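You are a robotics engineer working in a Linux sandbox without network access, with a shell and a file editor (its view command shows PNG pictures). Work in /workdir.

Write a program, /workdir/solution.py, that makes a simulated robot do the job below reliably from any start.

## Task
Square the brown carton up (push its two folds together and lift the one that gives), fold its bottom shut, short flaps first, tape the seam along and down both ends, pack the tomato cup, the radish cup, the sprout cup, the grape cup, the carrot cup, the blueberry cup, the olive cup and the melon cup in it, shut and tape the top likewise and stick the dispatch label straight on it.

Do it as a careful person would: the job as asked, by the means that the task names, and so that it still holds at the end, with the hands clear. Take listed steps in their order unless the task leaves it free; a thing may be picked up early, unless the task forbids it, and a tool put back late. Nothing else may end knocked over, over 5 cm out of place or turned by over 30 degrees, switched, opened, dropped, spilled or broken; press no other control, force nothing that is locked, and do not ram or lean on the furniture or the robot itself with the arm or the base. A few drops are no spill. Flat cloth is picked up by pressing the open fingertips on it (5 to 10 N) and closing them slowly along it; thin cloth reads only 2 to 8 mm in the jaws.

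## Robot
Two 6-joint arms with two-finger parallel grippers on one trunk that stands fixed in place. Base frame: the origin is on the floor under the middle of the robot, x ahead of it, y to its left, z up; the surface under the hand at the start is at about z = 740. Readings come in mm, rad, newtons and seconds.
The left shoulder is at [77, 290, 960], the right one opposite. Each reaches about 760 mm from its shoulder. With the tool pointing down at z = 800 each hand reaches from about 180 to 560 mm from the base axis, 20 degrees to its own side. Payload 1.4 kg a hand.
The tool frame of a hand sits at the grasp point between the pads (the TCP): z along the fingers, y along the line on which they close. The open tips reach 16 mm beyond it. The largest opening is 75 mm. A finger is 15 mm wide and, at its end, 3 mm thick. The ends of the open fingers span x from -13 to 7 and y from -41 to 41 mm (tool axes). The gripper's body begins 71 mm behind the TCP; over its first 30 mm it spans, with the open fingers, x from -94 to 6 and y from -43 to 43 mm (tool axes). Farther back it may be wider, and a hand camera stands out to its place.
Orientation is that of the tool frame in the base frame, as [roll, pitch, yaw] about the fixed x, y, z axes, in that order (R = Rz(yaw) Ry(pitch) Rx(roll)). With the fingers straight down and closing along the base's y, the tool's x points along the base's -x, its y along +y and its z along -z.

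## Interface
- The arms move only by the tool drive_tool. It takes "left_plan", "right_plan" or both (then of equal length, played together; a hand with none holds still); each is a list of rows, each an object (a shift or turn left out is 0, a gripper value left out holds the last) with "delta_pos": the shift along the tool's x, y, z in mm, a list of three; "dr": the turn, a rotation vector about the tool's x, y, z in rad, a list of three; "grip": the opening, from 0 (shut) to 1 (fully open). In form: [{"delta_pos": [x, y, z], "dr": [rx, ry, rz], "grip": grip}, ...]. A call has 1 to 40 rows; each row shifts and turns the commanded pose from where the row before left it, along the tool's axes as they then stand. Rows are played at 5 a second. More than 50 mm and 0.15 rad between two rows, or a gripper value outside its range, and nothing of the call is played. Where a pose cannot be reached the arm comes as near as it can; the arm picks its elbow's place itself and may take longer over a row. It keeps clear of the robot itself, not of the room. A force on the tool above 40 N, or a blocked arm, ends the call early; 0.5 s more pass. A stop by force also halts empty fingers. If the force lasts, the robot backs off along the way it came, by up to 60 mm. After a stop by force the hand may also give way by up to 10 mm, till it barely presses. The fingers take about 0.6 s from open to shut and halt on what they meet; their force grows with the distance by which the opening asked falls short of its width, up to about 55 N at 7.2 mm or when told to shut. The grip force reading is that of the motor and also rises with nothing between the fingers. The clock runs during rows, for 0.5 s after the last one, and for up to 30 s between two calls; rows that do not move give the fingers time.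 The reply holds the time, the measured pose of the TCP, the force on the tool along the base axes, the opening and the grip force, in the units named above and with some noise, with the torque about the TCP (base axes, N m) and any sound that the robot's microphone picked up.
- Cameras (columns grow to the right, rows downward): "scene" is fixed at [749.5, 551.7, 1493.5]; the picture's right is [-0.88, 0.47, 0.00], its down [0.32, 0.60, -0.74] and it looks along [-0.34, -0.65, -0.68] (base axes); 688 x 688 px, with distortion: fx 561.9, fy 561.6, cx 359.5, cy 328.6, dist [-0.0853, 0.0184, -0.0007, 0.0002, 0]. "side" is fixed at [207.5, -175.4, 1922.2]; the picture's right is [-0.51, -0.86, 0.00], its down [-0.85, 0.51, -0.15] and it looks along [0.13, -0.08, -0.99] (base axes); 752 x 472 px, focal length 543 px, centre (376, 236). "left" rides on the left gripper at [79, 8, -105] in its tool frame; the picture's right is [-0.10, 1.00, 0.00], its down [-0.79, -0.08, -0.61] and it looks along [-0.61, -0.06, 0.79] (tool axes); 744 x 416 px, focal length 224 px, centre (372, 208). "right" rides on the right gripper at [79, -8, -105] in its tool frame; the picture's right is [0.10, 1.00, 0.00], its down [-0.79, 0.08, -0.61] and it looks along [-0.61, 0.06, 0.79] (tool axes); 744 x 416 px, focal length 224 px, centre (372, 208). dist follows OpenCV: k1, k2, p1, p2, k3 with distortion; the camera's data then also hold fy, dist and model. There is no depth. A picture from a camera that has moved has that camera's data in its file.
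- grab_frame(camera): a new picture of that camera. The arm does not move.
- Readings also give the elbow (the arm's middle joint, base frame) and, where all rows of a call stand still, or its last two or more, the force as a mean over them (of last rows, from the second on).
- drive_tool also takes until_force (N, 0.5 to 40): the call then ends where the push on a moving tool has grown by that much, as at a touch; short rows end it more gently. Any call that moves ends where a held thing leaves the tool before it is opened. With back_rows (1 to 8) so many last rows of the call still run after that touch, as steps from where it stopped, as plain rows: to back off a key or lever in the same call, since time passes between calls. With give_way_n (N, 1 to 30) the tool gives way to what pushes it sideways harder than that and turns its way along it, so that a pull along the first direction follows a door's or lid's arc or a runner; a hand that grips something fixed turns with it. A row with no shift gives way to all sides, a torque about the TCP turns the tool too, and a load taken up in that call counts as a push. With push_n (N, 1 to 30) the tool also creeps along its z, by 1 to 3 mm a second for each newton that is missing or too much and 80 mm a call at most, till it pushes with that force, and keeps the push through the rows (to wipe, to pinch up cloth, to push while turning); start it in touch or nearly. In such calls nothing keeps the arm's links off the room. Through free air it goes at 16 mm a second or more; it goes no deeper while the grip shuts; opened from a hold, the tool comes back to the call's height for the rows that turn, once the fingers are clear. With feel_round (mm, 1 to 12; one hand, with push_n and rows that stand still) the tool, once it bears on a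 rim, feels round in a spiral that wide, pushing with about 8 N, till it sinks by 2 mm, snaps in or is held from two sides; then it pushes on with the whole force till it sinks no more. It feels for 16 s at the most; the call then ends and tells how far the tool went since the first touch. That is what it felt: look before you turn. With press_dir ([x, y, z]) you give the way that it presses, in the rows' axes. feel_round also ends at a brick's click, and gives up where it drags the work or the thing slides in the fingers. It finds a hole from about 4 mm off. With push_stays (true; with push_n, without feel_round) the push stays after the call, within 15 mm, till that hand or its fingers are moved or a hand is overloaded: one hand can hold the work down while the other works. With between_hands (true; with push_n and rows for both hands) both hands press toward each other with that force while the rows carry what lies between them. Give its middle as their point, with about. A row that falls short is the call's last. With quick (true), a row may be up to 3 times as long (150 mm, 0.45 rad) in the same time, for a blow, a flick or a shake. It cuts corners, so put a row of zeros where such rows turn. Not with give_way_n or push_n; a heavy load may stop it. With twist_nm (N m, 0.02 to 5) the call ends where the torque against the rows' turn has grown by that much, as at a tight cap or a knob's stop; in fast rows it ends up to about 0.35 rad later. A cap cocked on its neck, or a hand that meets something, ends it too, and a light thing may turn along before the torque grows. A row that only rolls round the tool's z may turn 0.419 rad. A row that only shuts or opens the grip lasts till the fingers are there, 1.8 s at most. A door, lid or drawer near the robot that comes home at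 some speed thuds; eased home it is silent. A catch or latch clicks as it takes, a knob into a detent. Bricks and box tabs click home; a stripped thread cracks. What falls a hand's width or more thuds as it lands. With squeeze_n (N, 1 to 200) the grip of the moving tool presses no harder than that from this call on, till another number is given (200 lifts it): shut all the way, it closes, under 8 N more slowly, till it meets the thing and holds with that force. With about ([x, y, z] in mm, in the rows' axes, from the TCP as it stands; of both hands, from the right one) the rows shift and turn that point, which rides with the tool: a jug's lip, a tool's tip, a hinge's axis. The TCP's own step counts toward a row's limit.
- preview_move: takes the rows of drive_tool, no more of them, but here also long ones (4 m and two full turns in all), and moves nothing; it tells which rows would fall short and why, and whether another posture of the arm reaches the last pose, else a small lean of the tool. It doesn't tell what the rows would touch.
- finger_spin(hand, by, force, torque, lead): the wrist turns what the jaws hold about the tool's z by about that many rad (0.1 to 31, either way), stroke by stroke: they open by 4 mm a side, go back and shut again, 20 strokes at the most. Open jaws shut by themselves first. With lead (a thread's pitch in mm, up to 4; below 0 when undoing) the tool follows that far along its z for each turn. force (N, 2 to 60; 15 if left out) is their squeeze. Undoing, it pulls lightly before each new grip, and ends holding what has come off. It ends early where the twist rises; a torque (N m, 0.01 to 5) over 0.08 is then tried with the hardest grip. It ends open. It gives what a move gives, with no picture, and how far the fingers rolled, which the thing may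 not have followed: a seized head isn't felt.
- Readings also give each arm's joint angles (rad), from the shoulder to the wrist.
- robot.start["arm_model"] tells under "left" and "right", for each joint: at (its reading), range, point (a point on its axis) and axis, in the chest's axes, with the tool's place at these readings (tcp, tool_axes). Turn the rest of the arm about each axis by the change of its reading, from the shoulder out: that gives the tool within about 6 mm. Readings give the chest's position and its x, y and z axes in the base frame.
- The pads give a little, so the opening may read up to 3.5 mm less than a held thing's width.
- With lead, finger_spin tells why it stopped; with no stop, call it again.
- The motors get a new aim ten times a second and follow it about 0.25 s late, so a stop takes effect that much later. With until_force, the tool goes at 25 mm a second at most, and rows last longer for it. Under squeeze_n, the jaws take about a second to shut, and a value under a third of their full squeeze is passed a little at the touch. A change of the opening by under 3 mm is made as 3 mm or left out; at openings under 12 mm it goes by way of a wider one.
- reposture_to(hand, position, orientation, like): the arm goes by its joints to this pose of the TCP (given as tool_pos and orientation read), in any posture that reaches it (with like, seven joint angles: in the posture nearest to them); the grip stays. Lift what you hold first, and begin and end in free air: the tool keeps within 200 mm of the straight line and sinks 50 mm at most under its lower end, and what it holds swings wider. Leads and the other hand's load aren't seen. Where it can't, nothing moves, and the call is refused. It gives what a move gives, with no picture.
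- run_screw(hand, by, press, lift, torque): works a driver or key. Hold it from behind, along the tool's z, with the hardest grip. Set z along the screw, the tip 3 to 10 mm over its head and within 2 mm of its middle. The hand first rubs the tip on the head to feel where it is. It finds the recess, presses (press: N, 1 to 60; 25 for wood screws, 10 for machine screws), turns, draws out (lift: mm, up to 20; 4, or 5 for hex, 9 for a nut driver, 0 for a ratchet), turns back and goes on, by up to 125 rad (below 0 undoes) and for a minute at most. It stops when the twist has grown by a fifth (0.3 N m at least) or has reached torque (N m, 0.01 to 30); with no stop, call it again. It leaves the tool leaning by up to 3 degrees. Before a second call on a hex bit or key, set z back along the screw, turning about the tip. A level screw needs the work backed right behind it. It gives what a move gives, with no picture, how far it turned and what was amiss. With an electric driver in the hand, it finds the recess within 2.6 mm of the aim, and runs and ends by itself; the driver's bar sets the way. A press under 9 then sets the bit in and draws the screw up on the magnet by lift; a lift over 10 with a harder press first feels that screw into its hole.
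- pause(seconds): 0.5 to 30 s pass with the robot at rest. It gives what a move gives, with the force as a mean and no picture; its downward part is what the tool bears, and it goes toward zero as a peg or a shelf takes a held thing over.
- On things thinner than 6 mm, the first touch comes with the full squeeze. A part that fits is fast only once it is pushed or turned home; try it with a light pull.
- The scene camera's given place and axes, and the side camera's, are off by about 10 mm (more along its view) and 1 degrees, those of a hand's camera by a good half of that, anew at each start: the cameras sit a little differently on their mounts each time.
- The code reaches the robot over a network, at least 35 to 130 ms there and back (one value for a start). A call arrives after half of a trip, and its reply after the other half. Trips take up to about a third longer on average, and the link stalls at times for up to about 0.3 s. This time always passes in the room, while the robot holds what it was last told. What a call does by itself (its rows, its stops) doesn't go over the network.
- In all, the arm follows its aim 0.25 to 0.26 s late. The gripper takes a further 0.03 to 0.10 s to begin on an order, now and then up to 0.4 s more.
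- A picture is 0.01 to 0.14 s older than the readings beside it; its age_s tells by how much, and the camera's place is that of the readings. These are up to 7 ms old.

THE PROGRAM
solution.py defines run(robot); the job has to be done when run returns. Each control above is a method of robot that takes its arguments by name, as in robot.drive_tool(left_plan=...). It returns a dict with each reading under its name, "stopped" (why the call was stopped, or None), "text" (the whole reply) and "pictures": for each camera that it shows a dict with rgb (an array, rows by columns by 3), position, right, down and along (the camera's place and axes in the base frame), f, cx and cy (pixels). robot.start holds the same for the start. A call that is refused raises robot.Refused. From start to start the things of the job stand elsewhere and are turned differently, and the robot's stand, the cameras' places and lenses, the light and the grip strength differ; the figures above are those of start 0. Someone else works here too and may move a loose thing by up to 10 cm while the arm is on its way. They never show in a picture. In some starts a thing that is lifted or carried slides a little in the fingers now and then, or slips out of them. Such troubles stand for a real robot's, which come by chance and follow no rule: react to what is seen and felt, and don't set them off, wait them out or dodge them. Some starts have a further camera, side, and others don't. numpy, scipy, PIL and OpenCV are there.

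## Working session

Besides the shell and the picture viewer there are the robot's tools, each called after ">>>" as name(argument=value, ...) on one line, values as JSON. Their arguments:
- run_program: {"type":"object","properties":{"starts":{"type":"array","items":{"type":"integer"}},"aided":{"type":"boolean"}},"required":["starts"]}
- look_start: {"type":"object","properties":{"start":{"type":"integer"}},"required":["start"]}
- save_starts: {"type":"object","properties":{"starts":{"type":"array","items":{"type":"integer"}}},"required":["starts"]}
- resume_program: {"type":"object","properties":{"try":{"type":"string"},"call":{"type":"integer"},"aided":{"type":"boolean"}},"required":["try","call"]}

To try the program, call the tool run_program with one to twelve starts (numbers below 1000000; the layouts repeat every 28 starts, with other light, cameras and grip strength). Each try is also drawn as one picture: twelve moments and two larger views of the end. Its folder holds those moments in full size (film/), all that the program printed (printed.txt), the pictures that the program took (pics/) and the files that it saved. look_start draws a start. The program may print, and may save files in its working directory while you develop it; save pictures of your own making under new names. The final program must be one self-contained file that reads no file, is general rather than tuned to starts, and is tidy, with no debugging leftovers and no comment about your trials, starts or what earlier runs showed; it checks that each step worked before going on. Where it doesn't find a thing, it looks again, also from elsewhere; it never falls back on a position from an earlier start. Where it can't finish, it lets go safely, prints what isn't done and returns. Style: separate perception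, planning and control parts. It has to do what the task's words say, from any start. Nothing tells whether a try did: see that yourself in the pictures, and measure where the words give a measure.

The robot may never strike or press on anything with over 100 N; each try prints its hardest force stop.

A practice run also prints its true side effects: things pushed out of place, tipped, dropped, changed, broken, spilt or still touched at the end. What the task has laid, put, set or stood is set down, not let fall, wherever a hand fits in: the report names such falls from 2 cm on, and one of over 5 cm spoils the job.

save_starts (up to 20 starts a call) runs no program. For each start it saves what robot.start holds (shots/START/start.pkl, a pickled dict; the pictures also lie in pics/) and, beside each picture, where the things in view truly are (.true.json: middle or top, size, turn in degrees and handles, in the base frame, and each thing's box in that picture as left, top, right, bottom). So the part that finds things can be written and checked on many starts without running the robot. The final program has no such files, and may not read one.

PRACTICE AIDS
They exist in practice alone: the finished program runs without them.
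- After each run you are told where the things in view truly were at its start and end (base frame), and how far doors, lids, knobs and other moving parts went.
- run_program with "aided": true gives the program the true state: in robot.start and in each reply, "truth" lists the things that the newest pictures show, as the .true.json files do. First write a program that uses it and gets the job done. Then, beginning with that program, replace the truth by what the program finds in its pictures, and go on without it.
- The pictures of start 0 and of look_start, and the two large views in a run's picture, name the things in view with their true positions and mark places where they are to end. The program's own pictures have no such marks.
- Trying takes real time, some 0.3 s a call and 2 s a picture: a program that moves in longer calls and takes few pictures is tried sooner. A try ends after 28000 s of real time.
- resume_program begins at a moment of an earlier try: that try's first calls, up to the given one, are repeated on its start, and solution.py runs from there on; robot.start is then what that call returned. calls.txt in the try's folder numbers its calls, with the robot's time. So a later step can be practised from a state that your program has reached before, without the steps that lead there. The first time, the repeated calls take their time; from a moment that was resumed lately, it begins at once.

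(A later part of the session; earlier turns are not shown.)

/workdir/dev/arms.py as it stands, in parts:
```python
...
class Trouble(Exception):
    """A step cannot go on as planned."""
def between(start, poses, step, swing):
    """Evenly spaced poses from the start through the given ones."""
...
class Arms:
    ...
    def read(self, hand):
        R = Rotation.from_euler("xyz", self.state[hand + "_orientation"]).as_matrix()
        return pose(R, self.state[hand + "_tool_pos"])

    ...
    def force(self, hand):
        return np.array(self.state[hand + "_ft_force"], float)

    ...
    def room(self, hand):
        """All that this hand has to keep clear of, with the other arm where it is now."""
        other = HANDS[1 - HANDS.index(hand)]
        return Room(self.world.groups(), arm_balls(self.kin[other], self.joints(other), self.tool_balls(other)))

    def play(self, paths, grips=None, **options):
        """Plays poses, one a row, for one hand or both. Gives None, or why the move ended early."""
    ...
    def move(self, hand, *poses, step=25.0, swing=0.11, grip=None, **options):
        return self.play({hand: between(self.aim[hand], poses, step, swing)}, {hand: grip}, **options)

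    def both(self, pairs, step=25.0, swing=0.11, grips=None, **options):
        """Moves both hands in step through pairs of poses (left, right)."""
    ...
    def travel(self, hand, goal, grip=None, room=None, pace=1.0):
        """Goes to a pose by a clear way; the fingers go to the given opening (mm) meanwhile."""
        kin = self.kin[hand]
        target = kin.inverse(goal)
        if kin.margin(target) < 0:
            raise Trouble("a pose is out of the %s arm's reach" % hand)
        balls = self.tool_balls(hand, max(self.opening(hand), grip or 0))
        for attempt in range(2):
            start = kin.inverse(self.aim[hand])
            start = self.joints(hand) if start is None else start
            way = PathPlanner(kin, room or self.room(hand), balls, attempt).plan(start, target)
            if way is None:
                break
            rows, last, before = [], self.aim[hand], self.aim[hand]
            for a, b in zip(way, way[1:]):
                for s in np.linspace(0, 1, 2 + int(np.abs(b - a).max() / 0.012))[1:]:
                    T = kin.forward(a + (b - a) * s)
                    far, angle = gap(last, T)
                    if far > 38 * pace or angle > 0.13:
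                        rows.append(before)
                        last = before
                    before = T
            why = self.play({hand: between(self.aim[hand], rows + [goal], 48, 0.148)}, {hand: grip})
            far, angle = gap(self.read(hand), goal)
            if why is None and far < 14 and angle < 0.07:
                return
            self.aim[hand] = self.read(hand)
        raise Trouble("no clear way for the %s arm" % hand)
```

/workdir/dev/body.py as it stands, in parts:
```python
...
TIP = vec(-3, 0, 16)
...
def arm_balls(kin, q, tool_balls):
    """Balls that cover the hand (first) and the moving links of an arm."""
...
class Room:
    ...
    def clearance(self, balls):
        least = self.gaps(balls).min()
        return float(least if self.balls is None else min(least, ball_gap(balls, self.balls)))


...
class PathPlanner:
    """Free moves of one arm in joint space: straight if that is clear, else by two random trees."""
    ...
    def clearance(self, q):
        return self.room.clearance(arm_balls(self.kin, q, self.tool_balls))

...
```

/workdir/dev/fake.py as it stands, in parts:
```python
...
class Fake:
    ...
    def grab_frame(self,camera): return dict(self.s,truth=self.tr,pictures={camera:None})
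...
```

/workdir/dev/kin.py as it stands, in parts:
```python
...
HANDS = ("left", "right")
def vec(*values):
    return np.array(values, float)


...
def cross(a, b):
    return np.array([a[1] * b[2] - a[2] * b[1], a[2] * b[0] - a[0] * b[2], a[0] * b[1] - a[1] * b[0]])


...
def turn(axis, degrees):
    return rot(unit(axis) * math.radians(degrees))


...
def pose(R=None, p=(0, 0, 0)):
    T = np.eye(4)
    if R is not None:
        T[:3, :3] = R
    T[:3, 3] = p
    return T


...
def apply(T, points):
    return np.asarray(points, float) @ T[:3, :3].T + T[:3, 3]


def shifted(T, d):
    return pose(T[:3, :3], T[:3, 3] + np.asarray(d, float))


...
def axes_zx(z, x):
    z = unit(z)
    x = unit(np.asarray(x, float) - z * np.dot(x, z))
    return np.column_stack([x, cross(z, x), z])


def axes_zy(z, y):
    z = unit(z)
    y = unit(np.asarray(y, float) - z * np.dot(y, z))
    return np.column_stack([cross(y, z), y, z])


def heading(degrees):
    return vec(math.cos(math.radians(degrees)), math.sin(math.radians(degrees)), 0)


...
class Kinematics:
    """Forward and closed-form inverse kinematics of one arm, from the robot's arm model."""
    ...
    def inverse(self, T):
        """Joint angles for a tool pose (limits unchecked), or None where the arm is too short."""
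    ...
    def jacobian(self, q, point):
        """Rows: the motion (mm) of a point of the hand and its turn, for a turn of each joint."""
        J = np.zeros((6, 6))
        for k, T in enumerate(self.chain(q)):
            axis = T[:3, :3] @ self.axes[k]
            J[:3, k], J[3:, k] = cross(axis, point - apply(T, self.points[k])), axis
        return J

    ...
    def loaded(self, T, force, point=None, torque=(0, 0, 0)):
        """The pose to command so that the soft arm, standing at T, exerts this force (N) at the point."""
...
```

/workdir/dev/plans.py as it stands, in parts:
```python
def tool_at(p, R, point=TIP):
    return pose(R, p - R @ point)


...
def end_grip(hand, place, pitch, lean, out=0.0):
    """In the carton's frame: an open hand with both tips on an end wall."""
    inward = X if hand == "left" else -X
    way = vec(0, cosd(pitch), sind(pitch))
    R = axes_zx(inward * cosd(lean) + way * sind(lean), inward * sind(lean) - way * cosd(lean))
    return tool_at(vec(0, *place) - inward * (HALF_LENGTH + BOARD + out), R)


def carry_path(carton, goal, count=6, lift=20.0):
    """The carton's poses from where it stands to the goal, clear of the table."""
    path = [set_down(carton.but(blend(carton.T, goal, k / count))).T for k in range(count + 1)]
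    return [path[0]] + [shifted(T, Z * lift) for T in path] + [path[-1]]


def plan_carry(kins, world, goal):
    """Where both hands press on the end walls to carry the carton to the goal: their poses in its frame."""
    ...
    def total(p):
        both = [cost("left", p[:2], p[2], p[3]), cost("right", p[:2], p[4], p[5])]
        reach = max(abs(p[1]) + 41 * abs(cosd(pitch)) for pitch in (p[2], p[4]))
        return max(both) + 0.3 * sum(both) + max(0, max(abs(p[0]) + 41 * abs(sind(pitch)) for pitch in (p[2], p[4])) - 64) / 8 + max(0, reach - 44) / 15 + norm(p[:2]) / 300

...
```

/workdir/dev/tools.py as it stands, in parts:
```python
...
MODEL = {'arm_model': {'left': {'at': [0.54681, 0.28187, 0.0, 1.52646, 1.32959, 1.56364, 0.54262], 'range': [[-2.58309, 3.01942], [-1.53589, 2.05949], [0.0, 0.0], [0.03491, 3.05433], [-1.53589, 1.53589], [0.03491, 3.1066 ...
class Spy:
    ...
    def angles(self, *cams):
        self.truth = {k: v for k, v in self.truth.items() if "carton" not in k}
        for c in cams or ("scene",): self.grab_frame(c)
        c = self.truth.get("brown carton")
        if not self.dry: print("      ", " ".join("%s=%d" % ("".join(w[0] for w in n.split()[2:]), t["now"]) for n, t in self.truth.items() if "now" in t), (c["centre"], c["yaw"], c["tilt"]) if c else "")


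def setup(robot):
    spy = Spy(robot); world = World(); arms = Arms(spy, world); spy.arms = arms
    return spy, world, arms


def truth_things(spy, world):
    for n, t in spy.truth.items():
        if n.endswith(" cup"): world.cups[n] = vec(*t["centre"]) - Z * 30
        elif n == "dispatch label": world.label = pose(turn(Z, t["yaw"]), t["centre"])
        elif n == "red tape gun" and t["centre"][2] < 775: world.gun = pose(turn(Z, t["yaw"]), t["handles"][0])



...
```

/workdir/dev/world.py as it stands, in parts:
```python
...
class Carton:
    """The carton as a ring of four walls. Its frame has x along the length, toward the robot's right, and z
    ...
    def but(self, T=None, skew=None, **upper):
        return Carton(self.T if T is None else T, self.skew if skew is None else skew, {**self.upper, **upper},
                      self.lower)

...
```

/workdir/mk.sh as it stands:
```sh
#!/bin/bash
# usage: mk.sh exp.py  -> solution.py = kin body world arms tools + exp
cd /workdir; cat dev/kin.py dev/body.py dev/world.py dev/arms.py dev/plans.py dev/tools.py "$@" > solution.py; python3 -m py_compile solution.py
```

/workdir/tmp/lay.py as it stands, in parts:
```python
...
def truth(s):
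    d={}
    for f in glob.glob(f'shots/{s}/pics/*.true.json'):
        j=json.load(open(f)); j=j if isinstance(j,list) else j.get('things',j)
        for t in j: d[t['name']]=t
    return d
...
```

>>> resume_program(try="031_start11", call=66, aided=true)

```text
start 11: the program ran to its end; ended at 111 s after 18 calls; force stops 0; side effects: cup carton back is still touched; picture: runs/034_start11/film.png
truly, at the start (base frame, mm): brown carton middle [435.0, 65.0, 742.0], turned -90.0 degrees; tomato cup middle [408.0, 251.0, 770.0], turned 72.0 degrees; brown carton inside top [393.0, 65.0, 828.0], turned -90.0 degrees; radish cup middle [323.0, -532.0, 770.0], turned 174.0 degrees; sprout cup middle [404.0, 373.0, 770.0], turned 97.0 degrees; grape cup middle [504.0, 273.0, 770.0], turned 157.0 degrees; carrot cup middle [660.0, 352.0, 770.0], turned 110.0 degrees; blueberry cup middle [569.0, 384.0, 770.0], turned 164.0 degrees; olive cup middle [620.0, 210.0, 770.0], turned -94.0 degrees; melon cup middle [778.0, 278.0, 770.0], turned -145.0 degrees; dispatch label middle [510.0, -475.0, 815.0], turned -90.0 degrees; brown carton back bottom flap middle [344.0, -105.0, 752.0], turned to 0.0 degrees (shut 90.0, open 0.0); brown carton front bottom flap middle [344.0, 65.0, 742.0], turned to 0.0 degrees (shut 90.0, open 0.0); brown carton left bottom flap middle [348.0, 105.0, 749.0], turned to 0.0 degrees (shut 90.0, open 0.0); brown carton back wall middle [435.0, -105.0, 752.0], turned to 178.0 degrees (shut 90.0, open 0.0); brown carton left wall middle [435.0, 105.0, 749.0], turned to 2.0 degrees (shut 90.0, open 0.0)
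truly, at the end (base frame, mm): brown carton middle [466.0, -33.0, 742.0], turned -98.0 degrees; tomato cup middle [346.0, 475.0, 770.0], turned 82.0 degrees; radish cup middle [323.0, -532.0, 770.0], turned 174.0 degrees; sprout cup middle [414.0, 380.0, 770.0], turned 100.0 degrees; grape cup middle [475.0, 489.0, 770.0], turned 155.0 degrees; carrot cup middle [660.0, 352.0, 770.0], turned 110.0 degrees; blueberry cup middle [569.0, 384.0, 770.0], turned 164.0 degrees; olive cup middle [620.0, 210.0, 770.0], turned -94.0 degrees; melon cup middle [778.0, 278.0, 770.0], turned -145.0 degrees; dispatch label middle [510.0, -475.0, 815.0], turned -90.0 degrees; brown carton left bottom flap middle [397.0, 94.0, 828.0], turned to 0.4 degrees (shut 90.0, open 0.0); brown carton back wall middle [464.0, -54.0, 914.0], turned to 97.3 degrees (shut 90.0, open 0.0); brown carton back bottom flap middle [373.0, -41.0, 914.0], turned to 0.1 degrees (shut 90.0, open 0.0); brown carton left wall middle [484.0, 82.0, 828.0], turned to 82.7 degrees (shut 90.0, open 0.0); brown carton right wall middle [446.0, -169.0, 828.0], turned to 82.7 degrees (shut 90.0, open 0.0); brown carton right bottom flap middle [360.0, -155.0, 828.0], turned to 1.3 degrees (shut 90.0, open 0.0)
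truly, parts that move: brown carton back bottom flap turns from 90 (shut) to 0 (open) degrees: 0 at the start, 0 to 0.1 on the way, 0.1 at the end; brown carton front bottom flap turns from 90 (shut) to 0 (open) degrees: 0 at the start, 0 to 0.5 on the way, 0.5 at the end; brown carton left bottom flap turns from 90 (shut) to 0 (open) degrees: 0 at the start, 0 to 0.4 on the way, 0.4 at the end; brown carton back wall turns from 90 (shut) to 0 (open) degrees: 178 at the start, 86.7 to 178 on the way, 97.3 at the end; brown carton left wall turns from 90 (shut) to 0 (open) degrees: 2 at the start, 2 to 93.3 on the way, 82.7 at the end; brown carton right wall turns from 90 (shut) to 0 (open) degrees: 87.6 at the start, 82.7 to 93.3 on the way, 82.7 at the end; brown carton right bottom flap turns from 90 (shut) to 0 (open) degrees: -0 at the start, -0 to 1.3 on the way, 1.3 at the end; brown carton right top flap turns from 90 (shut) to 0 (open) degrees: 0.1 at the start, 0.1 to 0.1 on the way, 0.1 at the end
       rw=87 rbf=0 rtf=0 bw=92 fbf=0 ([452.0, -8.0, 742.0], -95.0, 0)
[   8.8   15.1 -111.1   37.3 -117.1   37.5] [np.float64(0.0831365006665408), np.float64(0.39419923281466834)]
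  3  90.5 carry:805        R[ 437 -189  863] e[ 0  1 -2] a0 F[-1  0 -2] o0.0 
  4  94.5 carry>:806       L[442 155 847] e[2 0 5] a0 F[0 1 4] o75.1 
  5  98.5 carry>:806       R[ 410 -173  844] e[-1  0  1] a0 F[-1  1  5] o74.9 
  6 100.3 carry:807        L[438 132 847] e[7 6 4] a2 F[ 1 12  0] o75.1 R[ 417 -152  841] e[ 8 -9 -4] a4 F[  1 -11  -2] o74.9 
       lw=88 rw=88 rbf=0 lbf=0 ltf=1 rtf=0 ([460.0, -7.0, 742.0], -93.0, 0)
  8 101.5 carry:809        L[442 133 864] e[10  7  1] a3 F[ 2  8 -5] o75.1 R[ 418 -152  861] e[ 9 -9 -4] a4 F[ 2 -8 -5] o74.9 
       lw=92 rw=92 rbf=0 lbf=0 ltf=1 rtf=0 ([465.0, -6.0, 750.0], -93.0, 4)
 10 104.7 carry:809        L[416 131 952] e[1 0 2] a0 F[-4  0  0] o75.1 R[ 404 -141  956] e[ 0 -1  0] a0 F[-5  1  1] o74.9 
       lbf=0 rw=90 bw=89 rbf=1 bbf=0 lw=90 ([466.0, -33.0, 742.0], -98.0, 0)
 12 107.8 carry:809        L[404 135 930] e[ 1 -1  5] a1 F[-7 -3  2] o75.1 R[ 413 -129  959] e[ 8  7 35] a11 F[ 1  0 20] o74.3 
       lbf=0 bw=89 bbf=0 lw=90 rw=90 rbf=1 ([466.0, -33.0, 742.0], -98.0, 0)
 14 109.3 carry:810        L[404 135 910] e[ 1 -1  6] a0 F[0 0 2] o75.1 R[ 415 -125  955] e[10 10 51] a14 F[-1  1 26] o73.8 
       lbf=0 bw=86 lw=93 bbf=0 rw=93 rbf=1 ([466.0, -33.0, 742.0], -98.0, 0)
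 16 110.8 carry:811        L[404 164 904] e[ 1 -1  4] a0 F[ 6  2 -2] o75.1 R[ 413 -153  953] e[ 9 12 53] a14 F[-4 -1 28] o73.4 
       lbf=0 bw=97 bbf=0 lw=82 rw=82 rbf=1 ([466.0, -33.0, 742.0], -98.0, 0)
     {'centre': [466.0, -33.0, 742.0], 'yaw': -98.0, 'tilt': 0}
     left bottom flap {'centre': [397.0, 94.0, 828.0], 'now': 0.4}
     back wall {'centre': [464.0, -54.0, 914.0], 'now': 97.2}
     back bottom flap {'centre': [373.0, -41.0, 914.0], 'now': 0.1}
     left wall {'centre': [484.0, 82.0, 828.0], 'now': 82.8}
     right wall {'centre': [446.0, -169.0, 828.0], 'now': 82.8}
     right bottom flap {'centre': [360.0, -155.0, 828.0], 'now': 1.3}
```

```bash
cd /workdir; cat > dev/e11.py <<'E'


def carry(spy, world, arms, goal, F=6):
    p,c=plan_carry(arms.kin,world,goal); print(p,np.round(c,2).tolist())
    path=carry_path(world.carton,goal,8)
    pair=lambda T,out=0:[T@end_grip(h,p[:2],pitch,lean,out) for h,(pitch,lean) in zip(HANDS,(p[2:4],p[4:6]))]
    for h,T in zip(HANDS,pair(path[0],25)): arms.travel(h,T,grip=75)
    arms.both([pair(path[0],3)],step=6)
    Ts=[path[0]]*6+between(path[0],path[1:],10,0.068)+[path[-1]]
    rows=[pair(T,3) for T in Ts]; print(len(rows))
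    arms.play({h:[r[k] for r in rows] for k,h in enumerate(HANDS)},push_n=F,between_hands=True)
    spy.angles('scene','side')
    for h in HANDS: arms.aim[h]=arms.read(h)
    arms.both([[shifted(arms.aim[h],path[-1][:3,0]*s*25) for h,s in zip(HANDS,(-1,1))]],step=8); spy.angles('scene','side')
    world.carton=world.carton.but(path[-1])


def run(robot):
    spy,world,arms=setup(robot)
    spy.angles('scene','side'); truth_things(spy,world)
    world.gun=pose(turn(Z,10),[365,-367,769])
    world.cups={'a':vec(343,474,740),'b':vec(418,387,740),'c':vec(473,492,740),'d':vec(620,210,740),'e':vec(569,384,740)}
    ex=heading(-95)
    world.carton=Carton(pose(axes_zx(cross(ex,Z),ex),vec(452,-8,829)+ex*3),88)
    arms.move('right',shifted(arms.aim['right'],vec(0,-25,50)))
    carry(spy,world,arms,pose(turn(Z,-90),[390,0,874]))
E
sed -i 's#+ norm(p\[:2\]) / 300#+ norm(p[:2]) / 100#' dev/plans.py
./mk.sh dev/e11.py; python3 dev/fake.py 31 66 | head
```

```text
[   6.4    4.9 -111.7   39.1 -117.    42.6] [0.12, 0.38]
35
```

>>> resume_program(try="031_start11", call=66, aided=true)

```text
start 11: the program ran to its end; ended at 109 s after 12 calls; force stops 0; side effects: cup carton back is still touched; picture: runs/035_start11/film.png
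truly, at the start (base frame, mm): brown carton middle [435.0, 65.0, 742.0], turned -90.0 degrees; tomato cup middle [408.0, 251.0, 770.0], turned 72.0 degrees; brown carton inside top [393.0, 65.0, 828.0], turned -90.0 degrees; radish cup middle [323.0, -532.0, 770.0], turned 174.0 degrees; sprout cup middle [404.0, 373.0, 770.0], turned 97.0 degrees; grape cup middle [504.0, 273.0, 770.0], turned 157.0 degrees; carrot cup middle [660.0, 352.0, 770.0], turned 110.0 degrees; blueberry cup middle [569.0, 384.0, 770.0], turned 164.0 degrees; olive cup middle [620.0, 210.0, 770.0], turned -94.0 degrees; melon cup middle [778.0, 278.0, 770.0], turned -145.0 degrees; dispatch label middle [510.0, -475.0, 815.0], turned -90.0 degrees; brown carton back bottom flap middle [344.0, -105.0, 752.0], turned to 0.0 degrees (shut 90.0, open 0.0); brown carton front bottom flap middle [344.0, 65.0, 742.0], turned to 0.0 degrees (shut 90.0, open 0.0); brown carton left bottom flap middle [348.0, 105.0, 749.0], turned to 0.0 degrees (shut 90.0, open 0.0); brown carton back wall middle [435.0, -105.0, 752.0], turned to 178.0 degrees (shut 90.0, open 0.0); brown carton left wall middle [435.0, 105.0, 749.0], turned to 2.0 degrees (shut 90.0, open 0.0)
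truly, at the end (base frame, mm): brown carton middle [422.0, 103.0, 742.0], turned -94.0 degrees; tomato cup middle [346.0, 475.0, 770.0], turned 82.0 degrees; brown carton inside top [380.0, 106.0, 828.0], turned -94.0 degrees; radish cup middle [323.0, -532.0, 770.0], turned 174.0 degrees; sprout cup middle [414.0, 380.0, 770.0], turned 100.0 degrees; grape cup middle [475.0, 489.0, 770.0], turned 155.0 degrees; carrot cup middle [660.0, 352.0, 770.0], turned 110.0 degrees; blueberry cup middle [569.0, 384.0, 770.0], turned 164.0 degrees; olive cup middle [620.0, 210.0, 770.0], turned -94.0 degrees; melon cup middle [778.0, 278.0, 770.0], turned -145.0 degrees; dispatch label middle [510.0, -475.0, 815.0], turned -90.0 degrees; brown carton right wall middle [409.0, -90.0, 795.0], turned to 38.0 degrees (shut 90.0, open 0.0); brown carton back wall middle [413.0, -31.0, 850.0], turned to 142.0 degrees (shut 90.0, open 0.0); brown carton left wall middle [427.0, 162.0, 798.0], turned to 38.0 degrees (shut 90.0, open 0.0); brown carton left bottom flap middle [339.0, 168.0, 798.0], turned to 0.0 degrees (shut 90.0, open 0.0); brown carton right bottom flap middle [322.0, -84.0, 794.0], turned to -0.0 degrees (shut 90.0, open 0.0)
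truly, parts that move: brown carton back bottom flap turns from 90 (shut) to 0 (open) degrees: 0 at the start, 0 to 0 on the way, 0 at the end; brown carton front bottom flap turns from 90 (shut) to 0 (open) degrees: 0 at the start, 0 to 0.5 on the way, 0.5 at the end; brown carton left bottom flap turns from 90 (shut) to 0 (open) degrees: 0 at the start, 0 to 0 on the way, 0 at the end; brown carton back wall turns from 90 (shut) to 0 (open) degrees: 178 at the start, 92.4 to 178 on the way, 142 at the end; brown carton left wall turns from 90 (shut) to 0 (open) degrees: 2 at the start, 2 to 89.6 on the way, 38 at the end; brown carton right wall turns from 90 (shut) to 0 (open) degrees: 87.6 at the start, 36.6 to 89.6 on the way, 38 at the end; brown carton right bottom flap turns from 90 (shut) to 0 (open) degrees: -0 at the start, -0 to -0 on the way, -0 at the end; brown carton right top flap turns from 90 (shut) to 0 (open) degrees: 0.1 at the start, 0.1 to 0.1 on the way, 0.1 at the end
       rw=87 rbf=0 rtf=0 bw=92 fbf=0 ([452.0, -8.0, 742.0], -95.0, 0)
  3  89.4 run:818          R[ 436 -189  863] e[-1  1 -2] a0 F[-2  0 -2] o0.0 
[   4.6    2.9 -113.9   39.2 -117.5   43.1] [0.18, 0.37]
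  4  94.6 carry>:800       L[454 154 844] e[ 2 -1  5] a0 F[-1 -1 -2] o75.1 
  5  98.5 carry>:800       R[ 422 -174  840] e[-1 -1  1] a0 F[-2  0  6] o74.9 
  6  99.9 carry:801        L[452 134 843] e[2 2 4] a0 F[0 4 2] o75.1 R[ 425 -153  839] e[ 1 -2 -1] a1 F[-1 -5  3] o74.9 
35
  7 107.5 carry:804        L[398 103 891] e[ -1 -40   3] a0 F[-3  0  2] o75.1 R[ 399 -101  891] e[-1 40  2] a0 F[ 0 -2  3] o74.9 
       bw=143 rw=36 lw=36 bbf=0 rbf=0 btf=0 ([422.0, 103.0, 742.0], -94.0, 0)
 10 109.2 carry:807        L[400 126 892] e[ 2 -1  1] a1 F[-6 -2  2] o75.1 R[ 400 -124  890] e[1 2 0] a1 F[-6  3  2] o74.9 
       rw=38 bw=142 lw=38 lbf=0 rbf=0 bbf=0 ([422.0, 103.0, 742.0], -94.0, 0)
```

```bash
cd /workdir; cat > film.py <<'E'
import sys,glob,cv2,numpy as np,os
run=sys.argv[1]; run=sorted(glob.glob('runs/*'),key=os.path.getmtime)[-1] if run=='last' else glob.glob(f'runs/{int(run):03d}_*')[0]
fs=sorted(glob.glob(run+'/film/*.png')); idx=[int(a) for a in sys.argv[2].split(',')]; sc=float(sys.argv[3]); crop=[int(v) for v in sys.argv[4].split(',')] if len(sys.argv)>4 else None
ims=[]
for k in idx:
    im=cv2.imread(fs[k]); im=im[crop[1]:crop[3],crop[0]:crop[2]] if crop else im
    im=cv2.resize(im,None,fx=sc,fy=sc,interpolation=cv2.INTER_AREA if sc<1 else cv2.INTER_CUBIC); cv2.putText(im,os.path.basename(fs[k])[:-4],(4,14),0,.5,(0,255,255)); ims.append(im)
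c=min(4,len(ims)); ims+=[ims[0]*0]*(-len(ims)%c)
cv2.imwrite('tmp/m.png',np.vstack([np.hstack(ims[i:i+c]) for i in range(0,len(ims),c)]))
E
ls runs/035_start11/film; python3 film.py 35 6,7,8,9 0.9 240,170,540,500
```

```text
00_88s.png
01_88s.png
02_88s.png
03_88s.png
04_95s.png
05_100s.png
06_100s.png
07_108s.png
08_108s.png
09_109s.png
10_109s.png
11_109s.png
```

View /workdir/tmp/m.png

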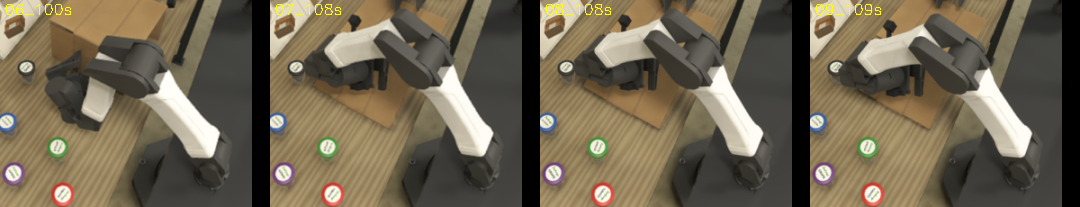

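```bash
cd /workdir; cat > dev/e12.py <<'E'


def run(robot):
    spy,world,arms=setup(robot); spy.verbose=False
    spy.angles('scene','side'); truth_things(spy,world)
    world.gun=pose(turn(Z,10),[365,-367,769])
    world.cups={'a':vec(343,474,740),'b':vec(418,387,740),'c':vec(473,492,740),'d':vec(620,210,740),'e':vec(569,384,740)}
    def see():
        spy.angles(); c=spy.truth['brown carton']; ex=heading(c['yaw']); ctr=vec(*c['centre'][:2],829)+ex*3
        if spy.dry: ex=heading(-95); ctr=vec(452,-11,829)
        world.carton=Carton(pose(axes_zx(cross(ex,Z),ex),ctr),88); return world.carton.T
    def tell(s):
        spy.grab_frame('scene'); c=spy.truth['brown carton']
        print('  ',s,'t',arms.state['t'],c['centre'],c['yaw'],c['tilt'],spy.truth.get('brown carton left wall',{}).get('now'),*[f"{np.round(apply(arms.read(h),TIP))} F{np.round(arms.force(h))} M{np.round(arms.state[h+'_moment'],2).tolist()}" for h in HANDS])
    see(); arms.move('right',shifted(arms.aim['right'],vec(0,-25,50)))
    for lean,o,deep in ((25,75,10),(40,75,10),(30,0,10)):
        T0=see(); print(lean,o,deep)
        def pair(out,dz=0,r=0):
            return [shifted(T0@pose(turn(X,-r))@end_grip(h,(10,0),-114,lean,out),Z*dz-X*(5 if out<0 else 0)) for h in HANDS]
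        for h,T in zip(HANDS,pair(25)): arms.travel(h,T,grip=o)
        arms.both([pair(-deep)],step=6); tell('press')
        arms.both([pair(-deep,60)],step=12); tell('lift')
        arms.both([pair(-deep,60)]*8); tell('wait')
        arms.both([pair(-deep,70,20)],swing=0.07); tell('turn')
        arms.both([pair(-deep,60),pair(-deep,10)],step=12); tell('down')
        arms.both([pair(25,10)],step=8)
E
./mk.sh dev/e12.py; python3 dev/fake.py 31 66 | grep -v "^  "
```

```text
25 75 10
40 75 10
30 0 10
```

>>> resume_program(try="031_start11", call=66, aided=true)

```text
start 11: the program crashed; ended at 99 s after 8 calls; force stops 0; side effects: cup carton back top is still touched; cup gun is still touched; picture: runs/036_start11/film.png
truly, at the start (base frame, mm): brown carton middle [435.0, 65.0, 742.0], turned -90.0 degrees; tomato cup middle [408.0, 251.0, 770.0], turned 72.0 degrees; brown carton inside top [393.0, 65.0, 828.0], turned -90.0 degrees; radish cup middle [323.0, -532.0, 770.0], turned 174.0 degrees; sprout cup middle [404.0, 373.0, 770.0], turned 97.0 degrees; grape cup middle [504.0, 273.0, 770.0], turned 157.0 degrees; carrot cup middle [660.0, 352.0, 770.0], turned 110.0 degrees; blueberry cup middle [569.0, 384.0, 770.0], turned 164.0 degrees; olive cup middle [620.0, 210.0, 770.0], turned -94.0 degrees; melon cup middle [778.0, 278.0, 770.0], turned -145.0 degrees; dispatch label middle [510.0, -475.0, 815.0], turned -90.0 degrees; brown carton back bottom flap middle [344.0, -105.0, 752.0], turned to 0.0 degrees (shut 90.0, open 0.0); brown carton front bottom flap middle [344.0, 65.0, 742.0], turned to 0.0 degrees (shut 90.0, open 0.0); brown carton left bottom flap middle [348.0, 105.0, 749.0], turned to 0.0 degrees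 (shut 90.0, open 0.0); brown carton back wall middle [435.0, -105.0, 752.0], turned to 178.0 degrees (shut 90.0, open 0.0); brown carton left wall middle [435.0, 105.0, 749.0], turned to 2.0 degrees (shut 90.0, open 0.0)
truly, at the end (base frame, mm): brown carton middle [412.0, 55.0, 742.0], turned -97.0 degrees; tomato cup middle [346.0, 475.0, 770.0], turned 82.0 degrees; radish cup middle [323.0, -532.0, 770.0], turned 174.0 degrees; sprout cup middle [414.0, 380.0, 770.0], turned 100.0 degrees; grape cup middle [475.0, 489.0, 770.0], turned 155.0 degrees; carrot cup middle [660.0, 352.0, 770.0], turned 110.0 degrees; blueberry cup middle [569.0, 384.0, 770.0], turned 164.0 degrees; olive cup middle [620.0, 210.0, 770.0], turned -94.0 degrees; melon cup middle [778.0, 278.0, 770.0], turned -145.0 degrees; dispatch label middle [510.0, -475.0, 815.0], turned -90.0 degrees; brown carton left top flap middle [509.0, 125.0, 816.0], turned to 1.2 degrees (shut 90.0, open 0.0); brown carton left wall middle [422.0, 136.0, 817.0], turned to 58.0 degrees (shut 90.0, open 0.0); brown carton right top flap middle [478.0, -127.0, 814.0], turned to -1.4 degrees (shut 90.0, open 0.0); brown carton right wall middle [392.0, -115.0, 815.0], turned to 58.0 degrees (shut 90.0, open 0.0); brown carton back top flap middle [492.0, -45.0, 887.0], turned to 3.2 degrees (shut 90.0, open 0.0); brown carton left bottom flap middle [335.0, 147.0, 817.0], turned to 0.0 degrees (shut 90.0, open 0.0)
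truly, parts that move: brown carton back bottom flap turns from 90 (shut) to 0 (open) degrees: 0 at the start, 0 to 0 on the way, 0 at the end; brown carton front bottom flap turns from 90 (shut) to 0 (open) degrees: 0 at the start, 0 to 0.5 on the way, 0.5 at the end; brown carton left bottom flap turns from 90 (shut) to 0 (open) degrees: 0 at the start, 0 to 0 on the way, 0 at the end; brown carton back wall turns from 90 (shut) to 0 (open) degrees: 178 at the start, 92.4 to 178 on the way, 95.6 at the end; brown carton left wall turns from 90 (shut) to 0 (open) degrees: 2 at the start, 2 to 84.1 on the way, 58 at the end; brown carton right wall turns from 90 (shut) to 0 (open) degrees: 87.6 at the start, 58 to 87.6 on the way, 58 at the end; brown carton right bottom flap turns from 90 (shut) to 0 (open) degrees: -0 at the start, -0 to -0 on the way, -0 at the end; brown carton right top flap turns from 90 (shut) to 0 (open) degrees: 0.1 at the start, -1.4 to 0.1 on the way, -1.4 at the end
       rw=87 rbf=0 rtf=0 bw=92 fbf=0 ([452.0, -8.0, 742.0], -95.0, 0)
       rw=87 rbf=0 rtf=0 bw=92 fbf=0 ([452.0, -8.0, 742.0], -95.0, 0)
       rw=84 rbf=0 rtf=0 bw=95 bbf=0 ([452.0, -8.0, 742.0], -95.0, 0)
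25 75 10
Traceback (most recent call last):
  File "solution.py", line 813, in run
    for h,T in zip(HANDS,pair(25)): arms.travel(h,T,grip=o)
                                    ~~~~~~~~~~~^^^^^^^^^^^^
  File "solution.py", line 617, in travel
    raise Trouble("no clear way for the %s arm" % hand)
<run_path>.Trouble: no clear way for the right arm
```

```bash
cd /workdir; python3 - <<'E'
s=open('dev/arms.py').read()
s=s.replace('''        for attempt in range(2):
''','''        room = room or self.room(hand)
        if room.clearance(arm_balls(kin, target, balls)) < 0:
            raise Trouble("something is in the %s arm's way" % hand)
        for attempt in range(2):
''').replace("PathPlanner(kin, room or self.room(hand),","PathPlanner(kin, room,")
open('dev/arms.py','w').write(s)
s=open('dev/e12.py').read()
s=s.replace("    see(); arms.move('right',shifted(arms.aim['right'],vec(0,-25,50)))\n","""    t=lambda p:tool_at(p,axes_zy(-Z+X*0.2+Y*1.0,Y))
    arms.move('right',shifted(arms.aim['right'],vec(0,-35,5)),t(vec(455,-150,770)),t(vec(455,-70,770)),t(vec(455,-110,790)),step=12)
""").replace("ctr=vec(452,-11,829)","ctr=vec(452,60,829)").replace("'d':vec(620,210,740)","'d':vec(620,210,740)")
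open('dev/e12.py','w').write(s)
E
./mk.sh dev/e12.py; python3 dev/fake.py 31 66 | grep -v "^  "
```

```text
25 75 10
40 75 10
30 0 10
```

>>> resume_program(try="031_start11", call=66, aided=true)

```text
start 11: the program ran to its end; ended at 142 s after 45 calls; force stops 0; side effects: none; picture: runs/037_start11/film.png
truly, at the start (base frame, mm): brown carton middle [435.0, 65.0, 742.0], turned -90.0 degrees; tomato cup middle [408.0, 251.0, 770.0], turned 72.0 degrees; brown carton inside top [393.0, 65.0, 828.0], turned -90.0 degrees; radish cup middle [323.0, -532.0, 770.0], turned 174.0 degrees; sprout cup middle [404.0, 373.0, 770.0], turned 97.0 degrees; grape cup middle [504.0, 273.0, 770.0], turned 157.0 degrees; carrot cup middle [660.0, 352.0, 770.0], turned 110.0 degrees; blueberry cup middle [569.0, 384.0, 770.0], turned 164.0 degrees; olive cup middle [620.0, 210.0, 770.0], turned -94.0 degrees; melon cup middle [778.0, 278.0, 770.0], turned -145.0 degrees; dispatch label middle [510.0, -475.0, 815.0], turned -90.0 degrees; brown carton back bottom flap middle [344.0, -105.0, 752.0], turned to 0.0 degrees (shut 90.0, open 0.0); brown carton front bottom flap middle [344.0, 65.0, 742.0], turned to 0.0 degrees (shut 90.0, open 0.0); brown carton left bottom flap middle [348.0, 105.0, 749.0], turned to 0.0 degrees (shut 90.0, open 0.0); brown carton back wall middle [435.0, -105.0, 752.0], turned to 178.0 degrees (shut 90.0, open 0.0); brown carton left wall middle [435.0, 105.0, 749.0], turned to 2.0 degrees (shut 90.0, open 0.0)
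truly, at the end (base frame, mm): brown carton middle [472.0, 156.0, 742.0], turned -86.0 degrees; tomato cup middle [346.0, 475.0, 770.0], turned 82.0 degrees; brown carton inside top [430.0, 153.0, 828.0], turned -86.0 degrees; radish cup middle [323.0, -532.0, 770.0], turned 174.0 degrees; sprout cup middle [414.0, 380.0, 770.0], turned 100.0 degrees; grape cup middle [475.0, 489.0, 770.0], turned 155.0 degrees; carrot cup middle [660.0, 352.0, 770.0], turned 110.0 degrees; blueberry cup middle [569.0, 384.0, 770.0], turned 164.0 degrees; olive cup middle [631.0, 211.0, 770.0], turned -97.0 degrees; melon cup middle [778.0, 278.0, 770.0], turned -145.0 degrees; dispatch label middle [510.0, -475.0, 815.0], turned -90.0 degrees; brown carton left wall middle [466.0, 230.0, 812.0], turned to 52.7 degrees (shut 90.0, open 0.0); brown carton right wall middle [485.0, -22.0, 810.0], turned to 52.7 degrees (shut 90.0, open 0.0); brown carton left top flap middle [554.0, 236.0, 812.0], turned to 1.1 degrees (shut 90.0, open 0.0); brown carton left bottom flap middle [379.0, 224.0, 812.0], turned to 0.0 degrees (shut 90.0, open 0.0); brown carton right bottom flap middle [397.0, -28.0, 810.0], turned to 0.0 degrees (shut 90.0, open 0.0)
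truly, parts that move: brown carton back bottom flap turns from 90 (shut) to 0 (open) degrees: 0 at the start, 0 to 0 on the way, 0 at the end; brown carton front bottom flap turns from 90 (shut) to 0 (open) degrees: 0 at the start, 0 to 0.5 on the way, 0.5 at the end; brown carton left bottom flap turns from 90 (shut) to 0 (open) degrees: 0 at the start, 0 to 0 on the way, 0 at the end; brown carton back wall turns from 90 (shut) to 0 (open) degrees: 178 at the start, 92.4 to 178 on the way, 96.3 at the end; brown carton left wall turns from 90 (shut) to 0 (open) degrees: 2 at the start, 2 to 113.1 on the way, 52.7 at the end; brown carton right wall turns from 90 (shut) to 0 (open) degrees: 87.6 at the start, 42.1 to 113.1 on the way, 52.7 at the end; brown carton right bottom flap turns from 90 (shut) to 0 (open) degrees: -0 at the start, -0 to -0 on the way, 0 at the end; brown carton right top flap turns from 90 (shut) to 0 (open) degrees: 0.1 at the start, 0.1 to 1 on the way, 0.9 at the end
. 845.] F[ 1. 20. -1.] M[0.62, 0.14, -0.39] [449. -73. 841.] F[ -2. -24.   7.] M[-0.58, 0.3, 0.26]
   lift t 103.0 [464.0, 60.0, 793.0] -91.0 1 88.5 [462. 185. 897.] F[ 3. 15. -4.] M[0.24, -0.1, -0.14] [454. -75. 893.] F[  3. -17.  -4.] M[-0.07, -0.03, -0.04]
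   wait t 105.3 [464.0, 60.0, 793.0] -91.0 1 88.5 [462. 185. 897.] F[-0. 14. -2.] M[0.27, -0.04, -0.16] [454. -75. 894.] F[  3. -16.  -4.] M[-0.1, 0.0, -0.04]
   turn t 107.1 [446.0, 51.0, 780.0] -98.0 18 113.1 [461. 180. 914.] F[-3.  6.  2.] M[-0.03, -0.22, 0.12] [443. -67. 905.] F[-2. -6. -3.] M[-0.25, -0.04, 0.11]
   down t 109.6 [447.0, 56.0, 750.0] -99.0 4 101.6 [471. 191. 852.] F[ 4. 20.  3.] M[-0.88, 0.11, 0.36] [434. -67. 885.] F[ -5. -23.  19.] M[-0.39, 0.34, 0.5]
       rw=85 lw=85 rtf=1 ltf=1 lbf=0 rbf=0 ([441.0, 59.0, 742.0], -96.0, 0)
40 75 10
   press t 116.4 [457.0, 57.0, 742.0] -92.0 0 88.3 [457. 184. 843.] F[ 2. 14. -0.] M[0.1, 0.26, -0.13] [439. -79. 834.] F[ -2. -11.   4.] M[-0.03, -0.05, -0.14]
   lift t 118.2 [461.0, 60.0, 742.0] -91.0 0 88.3 [459. 185. 898.] F[ 1.  9. -4.] M[0.35, -0.01, -0.09] [438. -78. 893.] F[ 2. -7. -5.] M[-0.13, -0.03, -0.2]
   wait t 120.5 [461.0, 60.0, 742.0] -91.0 0 88.4 [459. 185. 899.] F[ 1. 10. -2.] M[0.34, 0.02, -0.14] [438. -78. 893.] F[  1. -10.  -3.] M[-0.19, 0.03, -0.16]
   turn t 122.3 [464.0, 69.0, 761.0] -90.0 9 75.0 [461. 183. 906.] F[ 2.  8. -2.] M[0.19, -0.06, -0.16] [436. -77. 895.] F[-1. -7. -5.] M[-0.09, -0.1, -0.27]
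   down t 124.8 [472.0, 82.0, 784.0] -86.0 20 47.5 [448. 174. 858.] F[-1.  2.  4.] M[-0.05, 0.1, -0.08] [423. -64. 848.] F[-2. -1.  4.] M[0.02, 0.13, -0.02]
       lw=77 rbf=0 rw=77 lbf=0 ltf=1 rtf=0 ([471.0, 79.0, 742.0], -88.0, 0)
30 0 10
   press t 131.9 [476.0, 104.0, 766.0] -87.0 11 56.1 [469. 199. 840.] F[ 3.  1. -5.] M[0.06, -0.02, 0.03] [477. -47. 841.] F[-3. -1.  3.] M[0.02, -0.04, -0.13]
   lift t 133.6 [473.0, 124.0, 769.0] -86.0 13 56.4 [464. 197. 902.] F[ 2.  1. -4.] M[0.08, -0.07, 0.02] [473. -44. 899.] F[ 5. -2. -6.] M[0.01, -0.07, -0.05]
   wait t 135.9 [473.0, 124.0, 769.0] -86.0 13 56.4 [464. 197. 902.] F[ 2.  1. -2.] M[0.03, -0.04, 0.05] [473. -44. 899.] F[ 4. -1. -3.] M[-0.03, -0.01, -0.05]
   turn t 137.7 [470.0, 132.0, 765.0] -87.0 11 58.1 [467. 196. 912.] F[ 0.  1. -2.] M[-0.07, -0.03, -0.01] [475. -43. 907.] F[-2. -0. -3.] M[-0.08, -0.13, -0.05]
   down t 140.2 [470.0, 156.0, 755.0] -86.0 6 42.2 [462. 195. 858.] F[-2. -1.  5.] M[-0.07, 0.05, -0.04] [469. -43. 849.] F[-3. -3.  3.] M[-0.03, 0.13, 0.03]
```

```bash
cd /workdir; cat > tmp/frc.py <<'E'
import sys,glob,os
for f in 'kin body world arms plans tools'.split(): exec(open(f'dev/{f}.py').read())
run=glob.glob(f'runs/{int(sys.argv[1]):03d}_*')[0]; a,b=int(sys.argv[2]),int(sys.argv[3]); np.set_printoptions(precision=2)
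for l in open(run+'/log.txt'):
    d=eval(l,{'array':np.array,'np':np})
    if not a<=d['n']<=b: continue
    s=str(d['n'])
    for h in HANDS:
        K=Kinematics(MODEL,h); T=pose(Rotation.from_euler("xyz", d['s'][h + "_orientation"]).as_matrix(), d['s'][h + "_tool_pos"])
        q=K.inverse(T); dq=K.inverse(np.array(d['aim'][h]))-q; tau=dq*K.STIFFNESS
        J=K.jacobian(q,apply(T,TIP))[:3].T/1000; w=1/np.array([1.5,2,1.5,.15,.1,.1])
        F=np.linalg.lstsq(J*w[:,None],tau*w,rcond=None)[0]
        s+=f"  tau{tau} F{np.round(F,1)}"
    print(s)
E
python3 tmp/frc.py 37 5 28
```

```text
5  tau[-0.54  5.68  0.17 -0.12 -0.08 -0.11] F[-1.3  2.  -0.2]  tau[-1.13 -0.62  0.45 -0.   -0.05 -0.04] F[-0.1 -1.9  2.1]
6  tau[-0.5   4.96  0.07 -0.1  -0.08 -0.11] F[-1.3  1.9 -0.2]  tau[-0.08  3.76 -1.34 -0.15  0.02  0.11] F[0.7 0.7 0.9]
7  tau[ 6.82  5.45  0.56  0.12 -0.06  0.07] F[  2.8 -18.5  -1.8]  tau[ 5.63  1.14 -1.32  0.18 -0.41 -0.15] F[ 2.4 16.4 -2.6]
9  tau[ 5.37  2.41  1.81  0.09 -0.59  0.12] F[  0.5 -14.    0.5]  tau[ 4.97  0.3  -1.7  -0.07 -1.03 -0.02] F[-0.8 13.3  0.3]
11  tau[ 5.28  2.26  1.99  0.1  -0.59  0.11] F[  0.3 -13.6   0.5]  tau[ 4.97  0.44 -1.72 -0.07 -1.03 -0.02] F[-0.8 13.3  0.3]
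13  tau[ 2.76  3.42  3.56  0.16 -0.09  0.05] F[-0.4 -8.  -1.4]  tau[ 2.5  -0.62 -1.39 -0.03 -0.09  0.14] F[ 1.6  7.4 -0.4]
15  tau[ 7.83  5.31  2.32  0.31 -0.89 -0.93] F[ -5.4 -16.2  -5.5]  tau[ 5.05  8.64 -2.    1.98  1.1  -1.11] F[  8.2  21.1 -17.3]
17  tau[-0.26  4.03  0.27 -0.01 -0.05 -0.15] F[-1.9  1.5 -0.7]  tau[-0.71  1.31 -0.8   0.15  0.   -0.12] F[-0.8 -1.5 -1.2]
19  tau[-0.1   1.5   1.31 -0.1   0.05 -0.11] F[-0.2  0.5 -0.4]  tau[-0.37  1.98 -0.75  0.05  0.   -0.09] F[-0.3 -0.5 -0.7]
20  tau[-0.44  1.08  1.45 -0.14  0.06 -0.08] F[-0.2  1.4  0. ]  tau[-0.72  2.01  0.98 -0.04  0.03  0.04] F[-2.1 -3.9  1. ]
21  tau[ 4.96  5.19  1.78 -0.1  -0.29 -0.16] F[  3.7 -13.4  -2.4]  tau[ 3.57  3.63 -2.01 -0.31 -1.3  -0.04] F[ 0.9 12.   0. ]
23  tau[ 4.14  2.59  1.89  0.06 -0.63  0.21] F[  1.8 -11.4  -0.3]  tau[ 3.67  2.39 -0.45 -0.34 -1.19  0.01] F[-0.5  9.3  0.8]
25  tau[ 4.12  2.64  2.02  0.05 -0.64  0.21] F[  1.8 -11.4  -0.2]  tau[ 3.47  2.23 -0.5  -0.33 -1.2   0.01] F[-0.8  9.   0.9]
27  tau[ 3.2   1.07  5.08 -0.09 -0.63  0.3 ] F[  2.5 -11.1  -0.6]  tau[ 2.91  0.41 -0.64 -0.47 -1.11  0.25] F[-0.8  7.4  2.3]
```

```bash
cd /workdir; sed -n 67,72p runs/037_start11/calls.txt; cat >> dev/tools.py <<'E'


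def felt(arms, h, point=TIP):
    K = arms.kin[h]; T = arms.read(h); q = K.inverse(T); a = K.inverse(arms.aim[h])
    if q is None or a is None: return vec(0, 0, 0)
    J = K.jacobian(q, apply(T, point))[:3].T / 1000; w = 1 / np.array([1.5, 2, 1.5, .15, .1, .1])
    return np.linalg.lstsq(J * w[:, None], (a - q) * K.STIFFNESS * w, rcond=None)[0]
E
cat > dev/e12.py <<'E'


def run(robot):
    spy,world,arms=setup(robot); spy.verbose=False
    spy.grab_frame('scene'); truth_things(spy,world)
    world.gun=pose(turn(Z,10),[365,-367,769])
    world.cups={'a':vec(343,474,740),'b':vec(418,387,740),'c':vec(473,492,740),'d':vec(620,210,740),'e':vec(569,384,740)}
    def see():
        spy.grab_frame('scene'); c=spy.truth['brown carton']; ex=heading(c['yaw']); ctr=vec(*c['centre'][:2],829)+ex*3
        world.carton=Carton(pose(axes_zx(cross(ex,Z),ex),ctr),88); return world.carton.T
    def tell(s):
        spy.grab_frame('scene'); c=spy.truth['brown carton']
        if not spy.dry: print('  ',s,c['centre'],c['yaw'],c['tilt'],spy.truth.get('brown carton left wall',{}).get('now'),*[f"{np.round(apply(arms.read(h),TIP))} F{felt(arms,h)}" for h in HANDS])
    for lean,o in ((40,75),(25,75),(40,0),(25,0)):
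        T0=see(); print(lean,o)
        def pair(out,dz=0,F=0):
            P=[shifted(T0@end_grip(h,(20,0),-114,lean,out),Z*dz) for h in HANDS]
            return [arms.kin[h].loaded(T,T0[:3,0]*s*F,apply(T,TIP)) for h,T,s in zip(HANDS,P,(1,-1))]
        for h,T in zip(HANDS,pair(25)): arms.travel(h,T,grip=o)
        arms.both([pair(3,0,10)],step=6); tell('press')
        arms.both([pair(3,-20,10)],step=8); tell('down')
        arms.both([pair(3,20,10)],step=8); tell('up')
        arms.both([pair(3,-15,10),pair(25,-10)],step=8)
E
./mk.sh dev/e12.py; python3 dev/fake.py 37 70
```

```text
67 88.0 s grab_frame
68 88.1 s grab_frame
69 92.6 s drive_tool
70 92.7 s grab_frame
71 96.6 s drive_tool
72 99.5 s drive_tool
40 75
25 75
40 0
25 0
```

>>> resume_program(try="037_start11", call=70, aided=true)

```text
start 11: the program crashed; ended at 130 s after 32 calls; force stops 0; side effects: none; picture: runs/038_start11/film.png
truly, at the start (base frame, mm): brown carton middle [435.0, 65.0, 742.0], turned -90.0 degrees; tomato cup middle [408.0, 251.0, 770.0], turned 72.0 degrees; brown carton inside top [393.0, 65.0, 828.0], turned -90.0 degrees; radish cup middle [323.0, -532.0, 770.0], turned 174.0 degrees; sprout cup middle [404.0, 373.0, 770.0], turned 97.0 degrees; grape cup middle [504.0, 273.0, 770.0], turned 157.0 degrees; carrot cup middle [660.0, 352.0, 770.0], turned 110.0 degrees; blueberry cup middle [569.0, 384.0, 770.0], turned 164.0 degrees; olive cup middle [620.0, 210.0, 770.0], turned -94.0 degrees; melon cup middle [778.0, 278.0, 770.0], turned -145.0 degrees; dispatch label middle [510.0, -475.0, 815.0], turned -90.0 degrees; brown carton back bottom flap middle [344.0, -105.0, 752.0], turned to 0.0 degrees (shut 90.0, open 0.0); brown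 carton front bottom flap middle [344.0, 65.0, 742.0], turned to 0.0 degrees (shut 90.0, open 0.0); brown carton left bottom flap middle [348.0, 105.0, 749.0], turned to 0.0 degrees (shut 90.0, open 0.0); brown carton back wall middle [435.0, -105.0, 752.0], turned to 178.0 degrees (shut 90.0, open 0.0); brown carton left wall middle [435.0, 105.0, 749.0], turned to 2.0 degrees (shut 90.0, open 0.0)
truly, at the end (base frame, mm): brown carton middle [469.0, 116.0, 742.0], turned -86.0 degrees; tomato cup middle [346.0, 475.0, 770.0], turned 82.0 degrees; brown carton inside top [427.0, 113.0, 828.0], turned -86.0 degrees; radish cup middle [323.0, -532.0, 770.0], turned 174.0 degrees; sprout cup middle [414.0, 380.0, 770.0], turned 100.0 degrees; grape cup middle [475.0, 489.0, 770.0], turned 155.0 degrees; carrot cup middle [660.0, 352.0, 770.0], turned 110.0 degrees; blueberry cup middle [569.0, 384.0, 770.0], turned 164.0 degrees; olive cup middle [623.0, 212.0, 770.0], turned -93.0 degrees; melon cup middle [778.0, 278.0, 770.0], turned -145.0 degrees; dispatch label middle [510.0, -475.0, 815.0], turned -90.0 degrees; brown carton left wall middle [464.0, 194.0, 815.0], turned to 55.3 degrees (shut 90.0, open 0.0); brown carton right wall middle [480.0, -59.0, 813.0], turned to 55.3 degrees (shut 90.0, open 0.0); brown carton left top flap middle [551.0, 199.0, 814.0], turned to 1.2 degrees (shut 90.0, open 0.0); brown carton left bottom flap middle [376.0, 188.0, 815.0], turned to 0.0 degrees (shut 90.0, open 0.0); brown carton right bottom flap middle [393.0, -64.0, 813.0], turned to 1.0 degrees (shut 90.0, open 0.0)
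truly, parts that move: brown carton back bottom flap turns from 90 (shut) to 0 (open) degrees: 0 at the start, 0 to 0 on the way, 0 at the end; brown carton front bottom flap turns from 90 (shut) to 0 (open) degrees: 0 at the start, 0 to 0.5 on the way, 0.5 at the end; brown carton left bottom flap turns from 90 (shut) to 0 (open) degrees: 0 at the start, 0 to 0 on the way, 0 at the end; brown carton back wall turns from 90 (shut) to 0 (open) degrees: 178 at the start, 92.4 to 178 on the way, 96.3 at the end; brown carton left wall turns from 90 (shut) to 0 (open) degrees: 2 at the start, 2 to 93.1 on the way, 55.3 at the end; brown carton right wall turns from 90 (shut) to 0 (open) degrees: 87.6 at the start, 55.3 to 93.1 on the way, 55.3 at the end; brown carton right bottom flap turns from 90 (shut) to 0 (open) degrees: -0 at the start, -0 to 1 on the way, 1 at the end; brown carton right top flap turns from 90 (shut) to 0 (open) degrees: 0.1 at the start, 0.1 to 0.1 on the way, 0.1 at the end
40 75
   press [457.0, 57.0, 742.0] -92.0 0 89.6 [453. 186. 855.] F[  1.7 -12.2  -1.8] [443. -77. 854.] F[ 3.7 16.1 -3. ]
   down [467.0, 57.0, 742.0] -89.0 0 88.4 [454. 184. 849.] F[ -0.4 -10.2  -8.8] [446. -79. 834.] F[ 3.  16.9 -2.7]
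   up [461.0, 58.0, 754.0] -90.0 5 93.1 [455. 185. 874.] F[-1.1 -8.  -1.7] [446. -79. 870.] F[ 1.4 14.1 -1.5]
25 75
   press [466.0, 57.0, 742.0] -88.0 0 90.2 [456. 185. 856.] F[  1.7 -10.   -1.4] [465. -76. 854.] F[ 0.9 11.3 -1.3]
   down [466.0, 57.0, 742.0] -88.0 0 90.5 [454. 186. 848.] F[ -0.2 -11.2 -10.2] [464. -76. 849.] F[  1.7  14.3 -10. ]
   up [467.0, 57.0, 761.0] -87.0 1 91.0 [458. 186. 872.] F[ 1.2 -9.1 -0.1] [469. -77. 870.] F[-0.3 10.4 -0.2]
40 0
   press [478.0, 65.0, 743.0] -88.0 1 86.0 [464. 188. 852.] F[  2.2 -12.1   0.6] [472. -77. 854.] F[ 0.7 13.2 -2.7]
   down [481.0, 64.0, 742.0] -87.0 0 84.8 [464. 186. 847.] F[  2.3 -12.8  -6.8] [476. -77. 850.] F[ 2.  17.4 -7.9]
   up [468.0, 94.0, 766.0] -88.0 11 57.1 [455. 177. 875.] F[ 0.2 -2.4 -0.2] [460. -68. 873.] F[ 1.4  5.9 -0.9]
25 0
Traceback (most recent call last):
  File "solution.py", line 822, in run
    for h,T in zip(HANDS,pair(25)): arms.travel(h,T,grip=o)
                                    ~~~~~~~~~~~^^^^^^^^^^^^
  File "solution.py", line 620, in travel
    raise Trouble("no clear way for the %s arm" % hand)
<run_path>.Trouble: no clear way for the left arm
```

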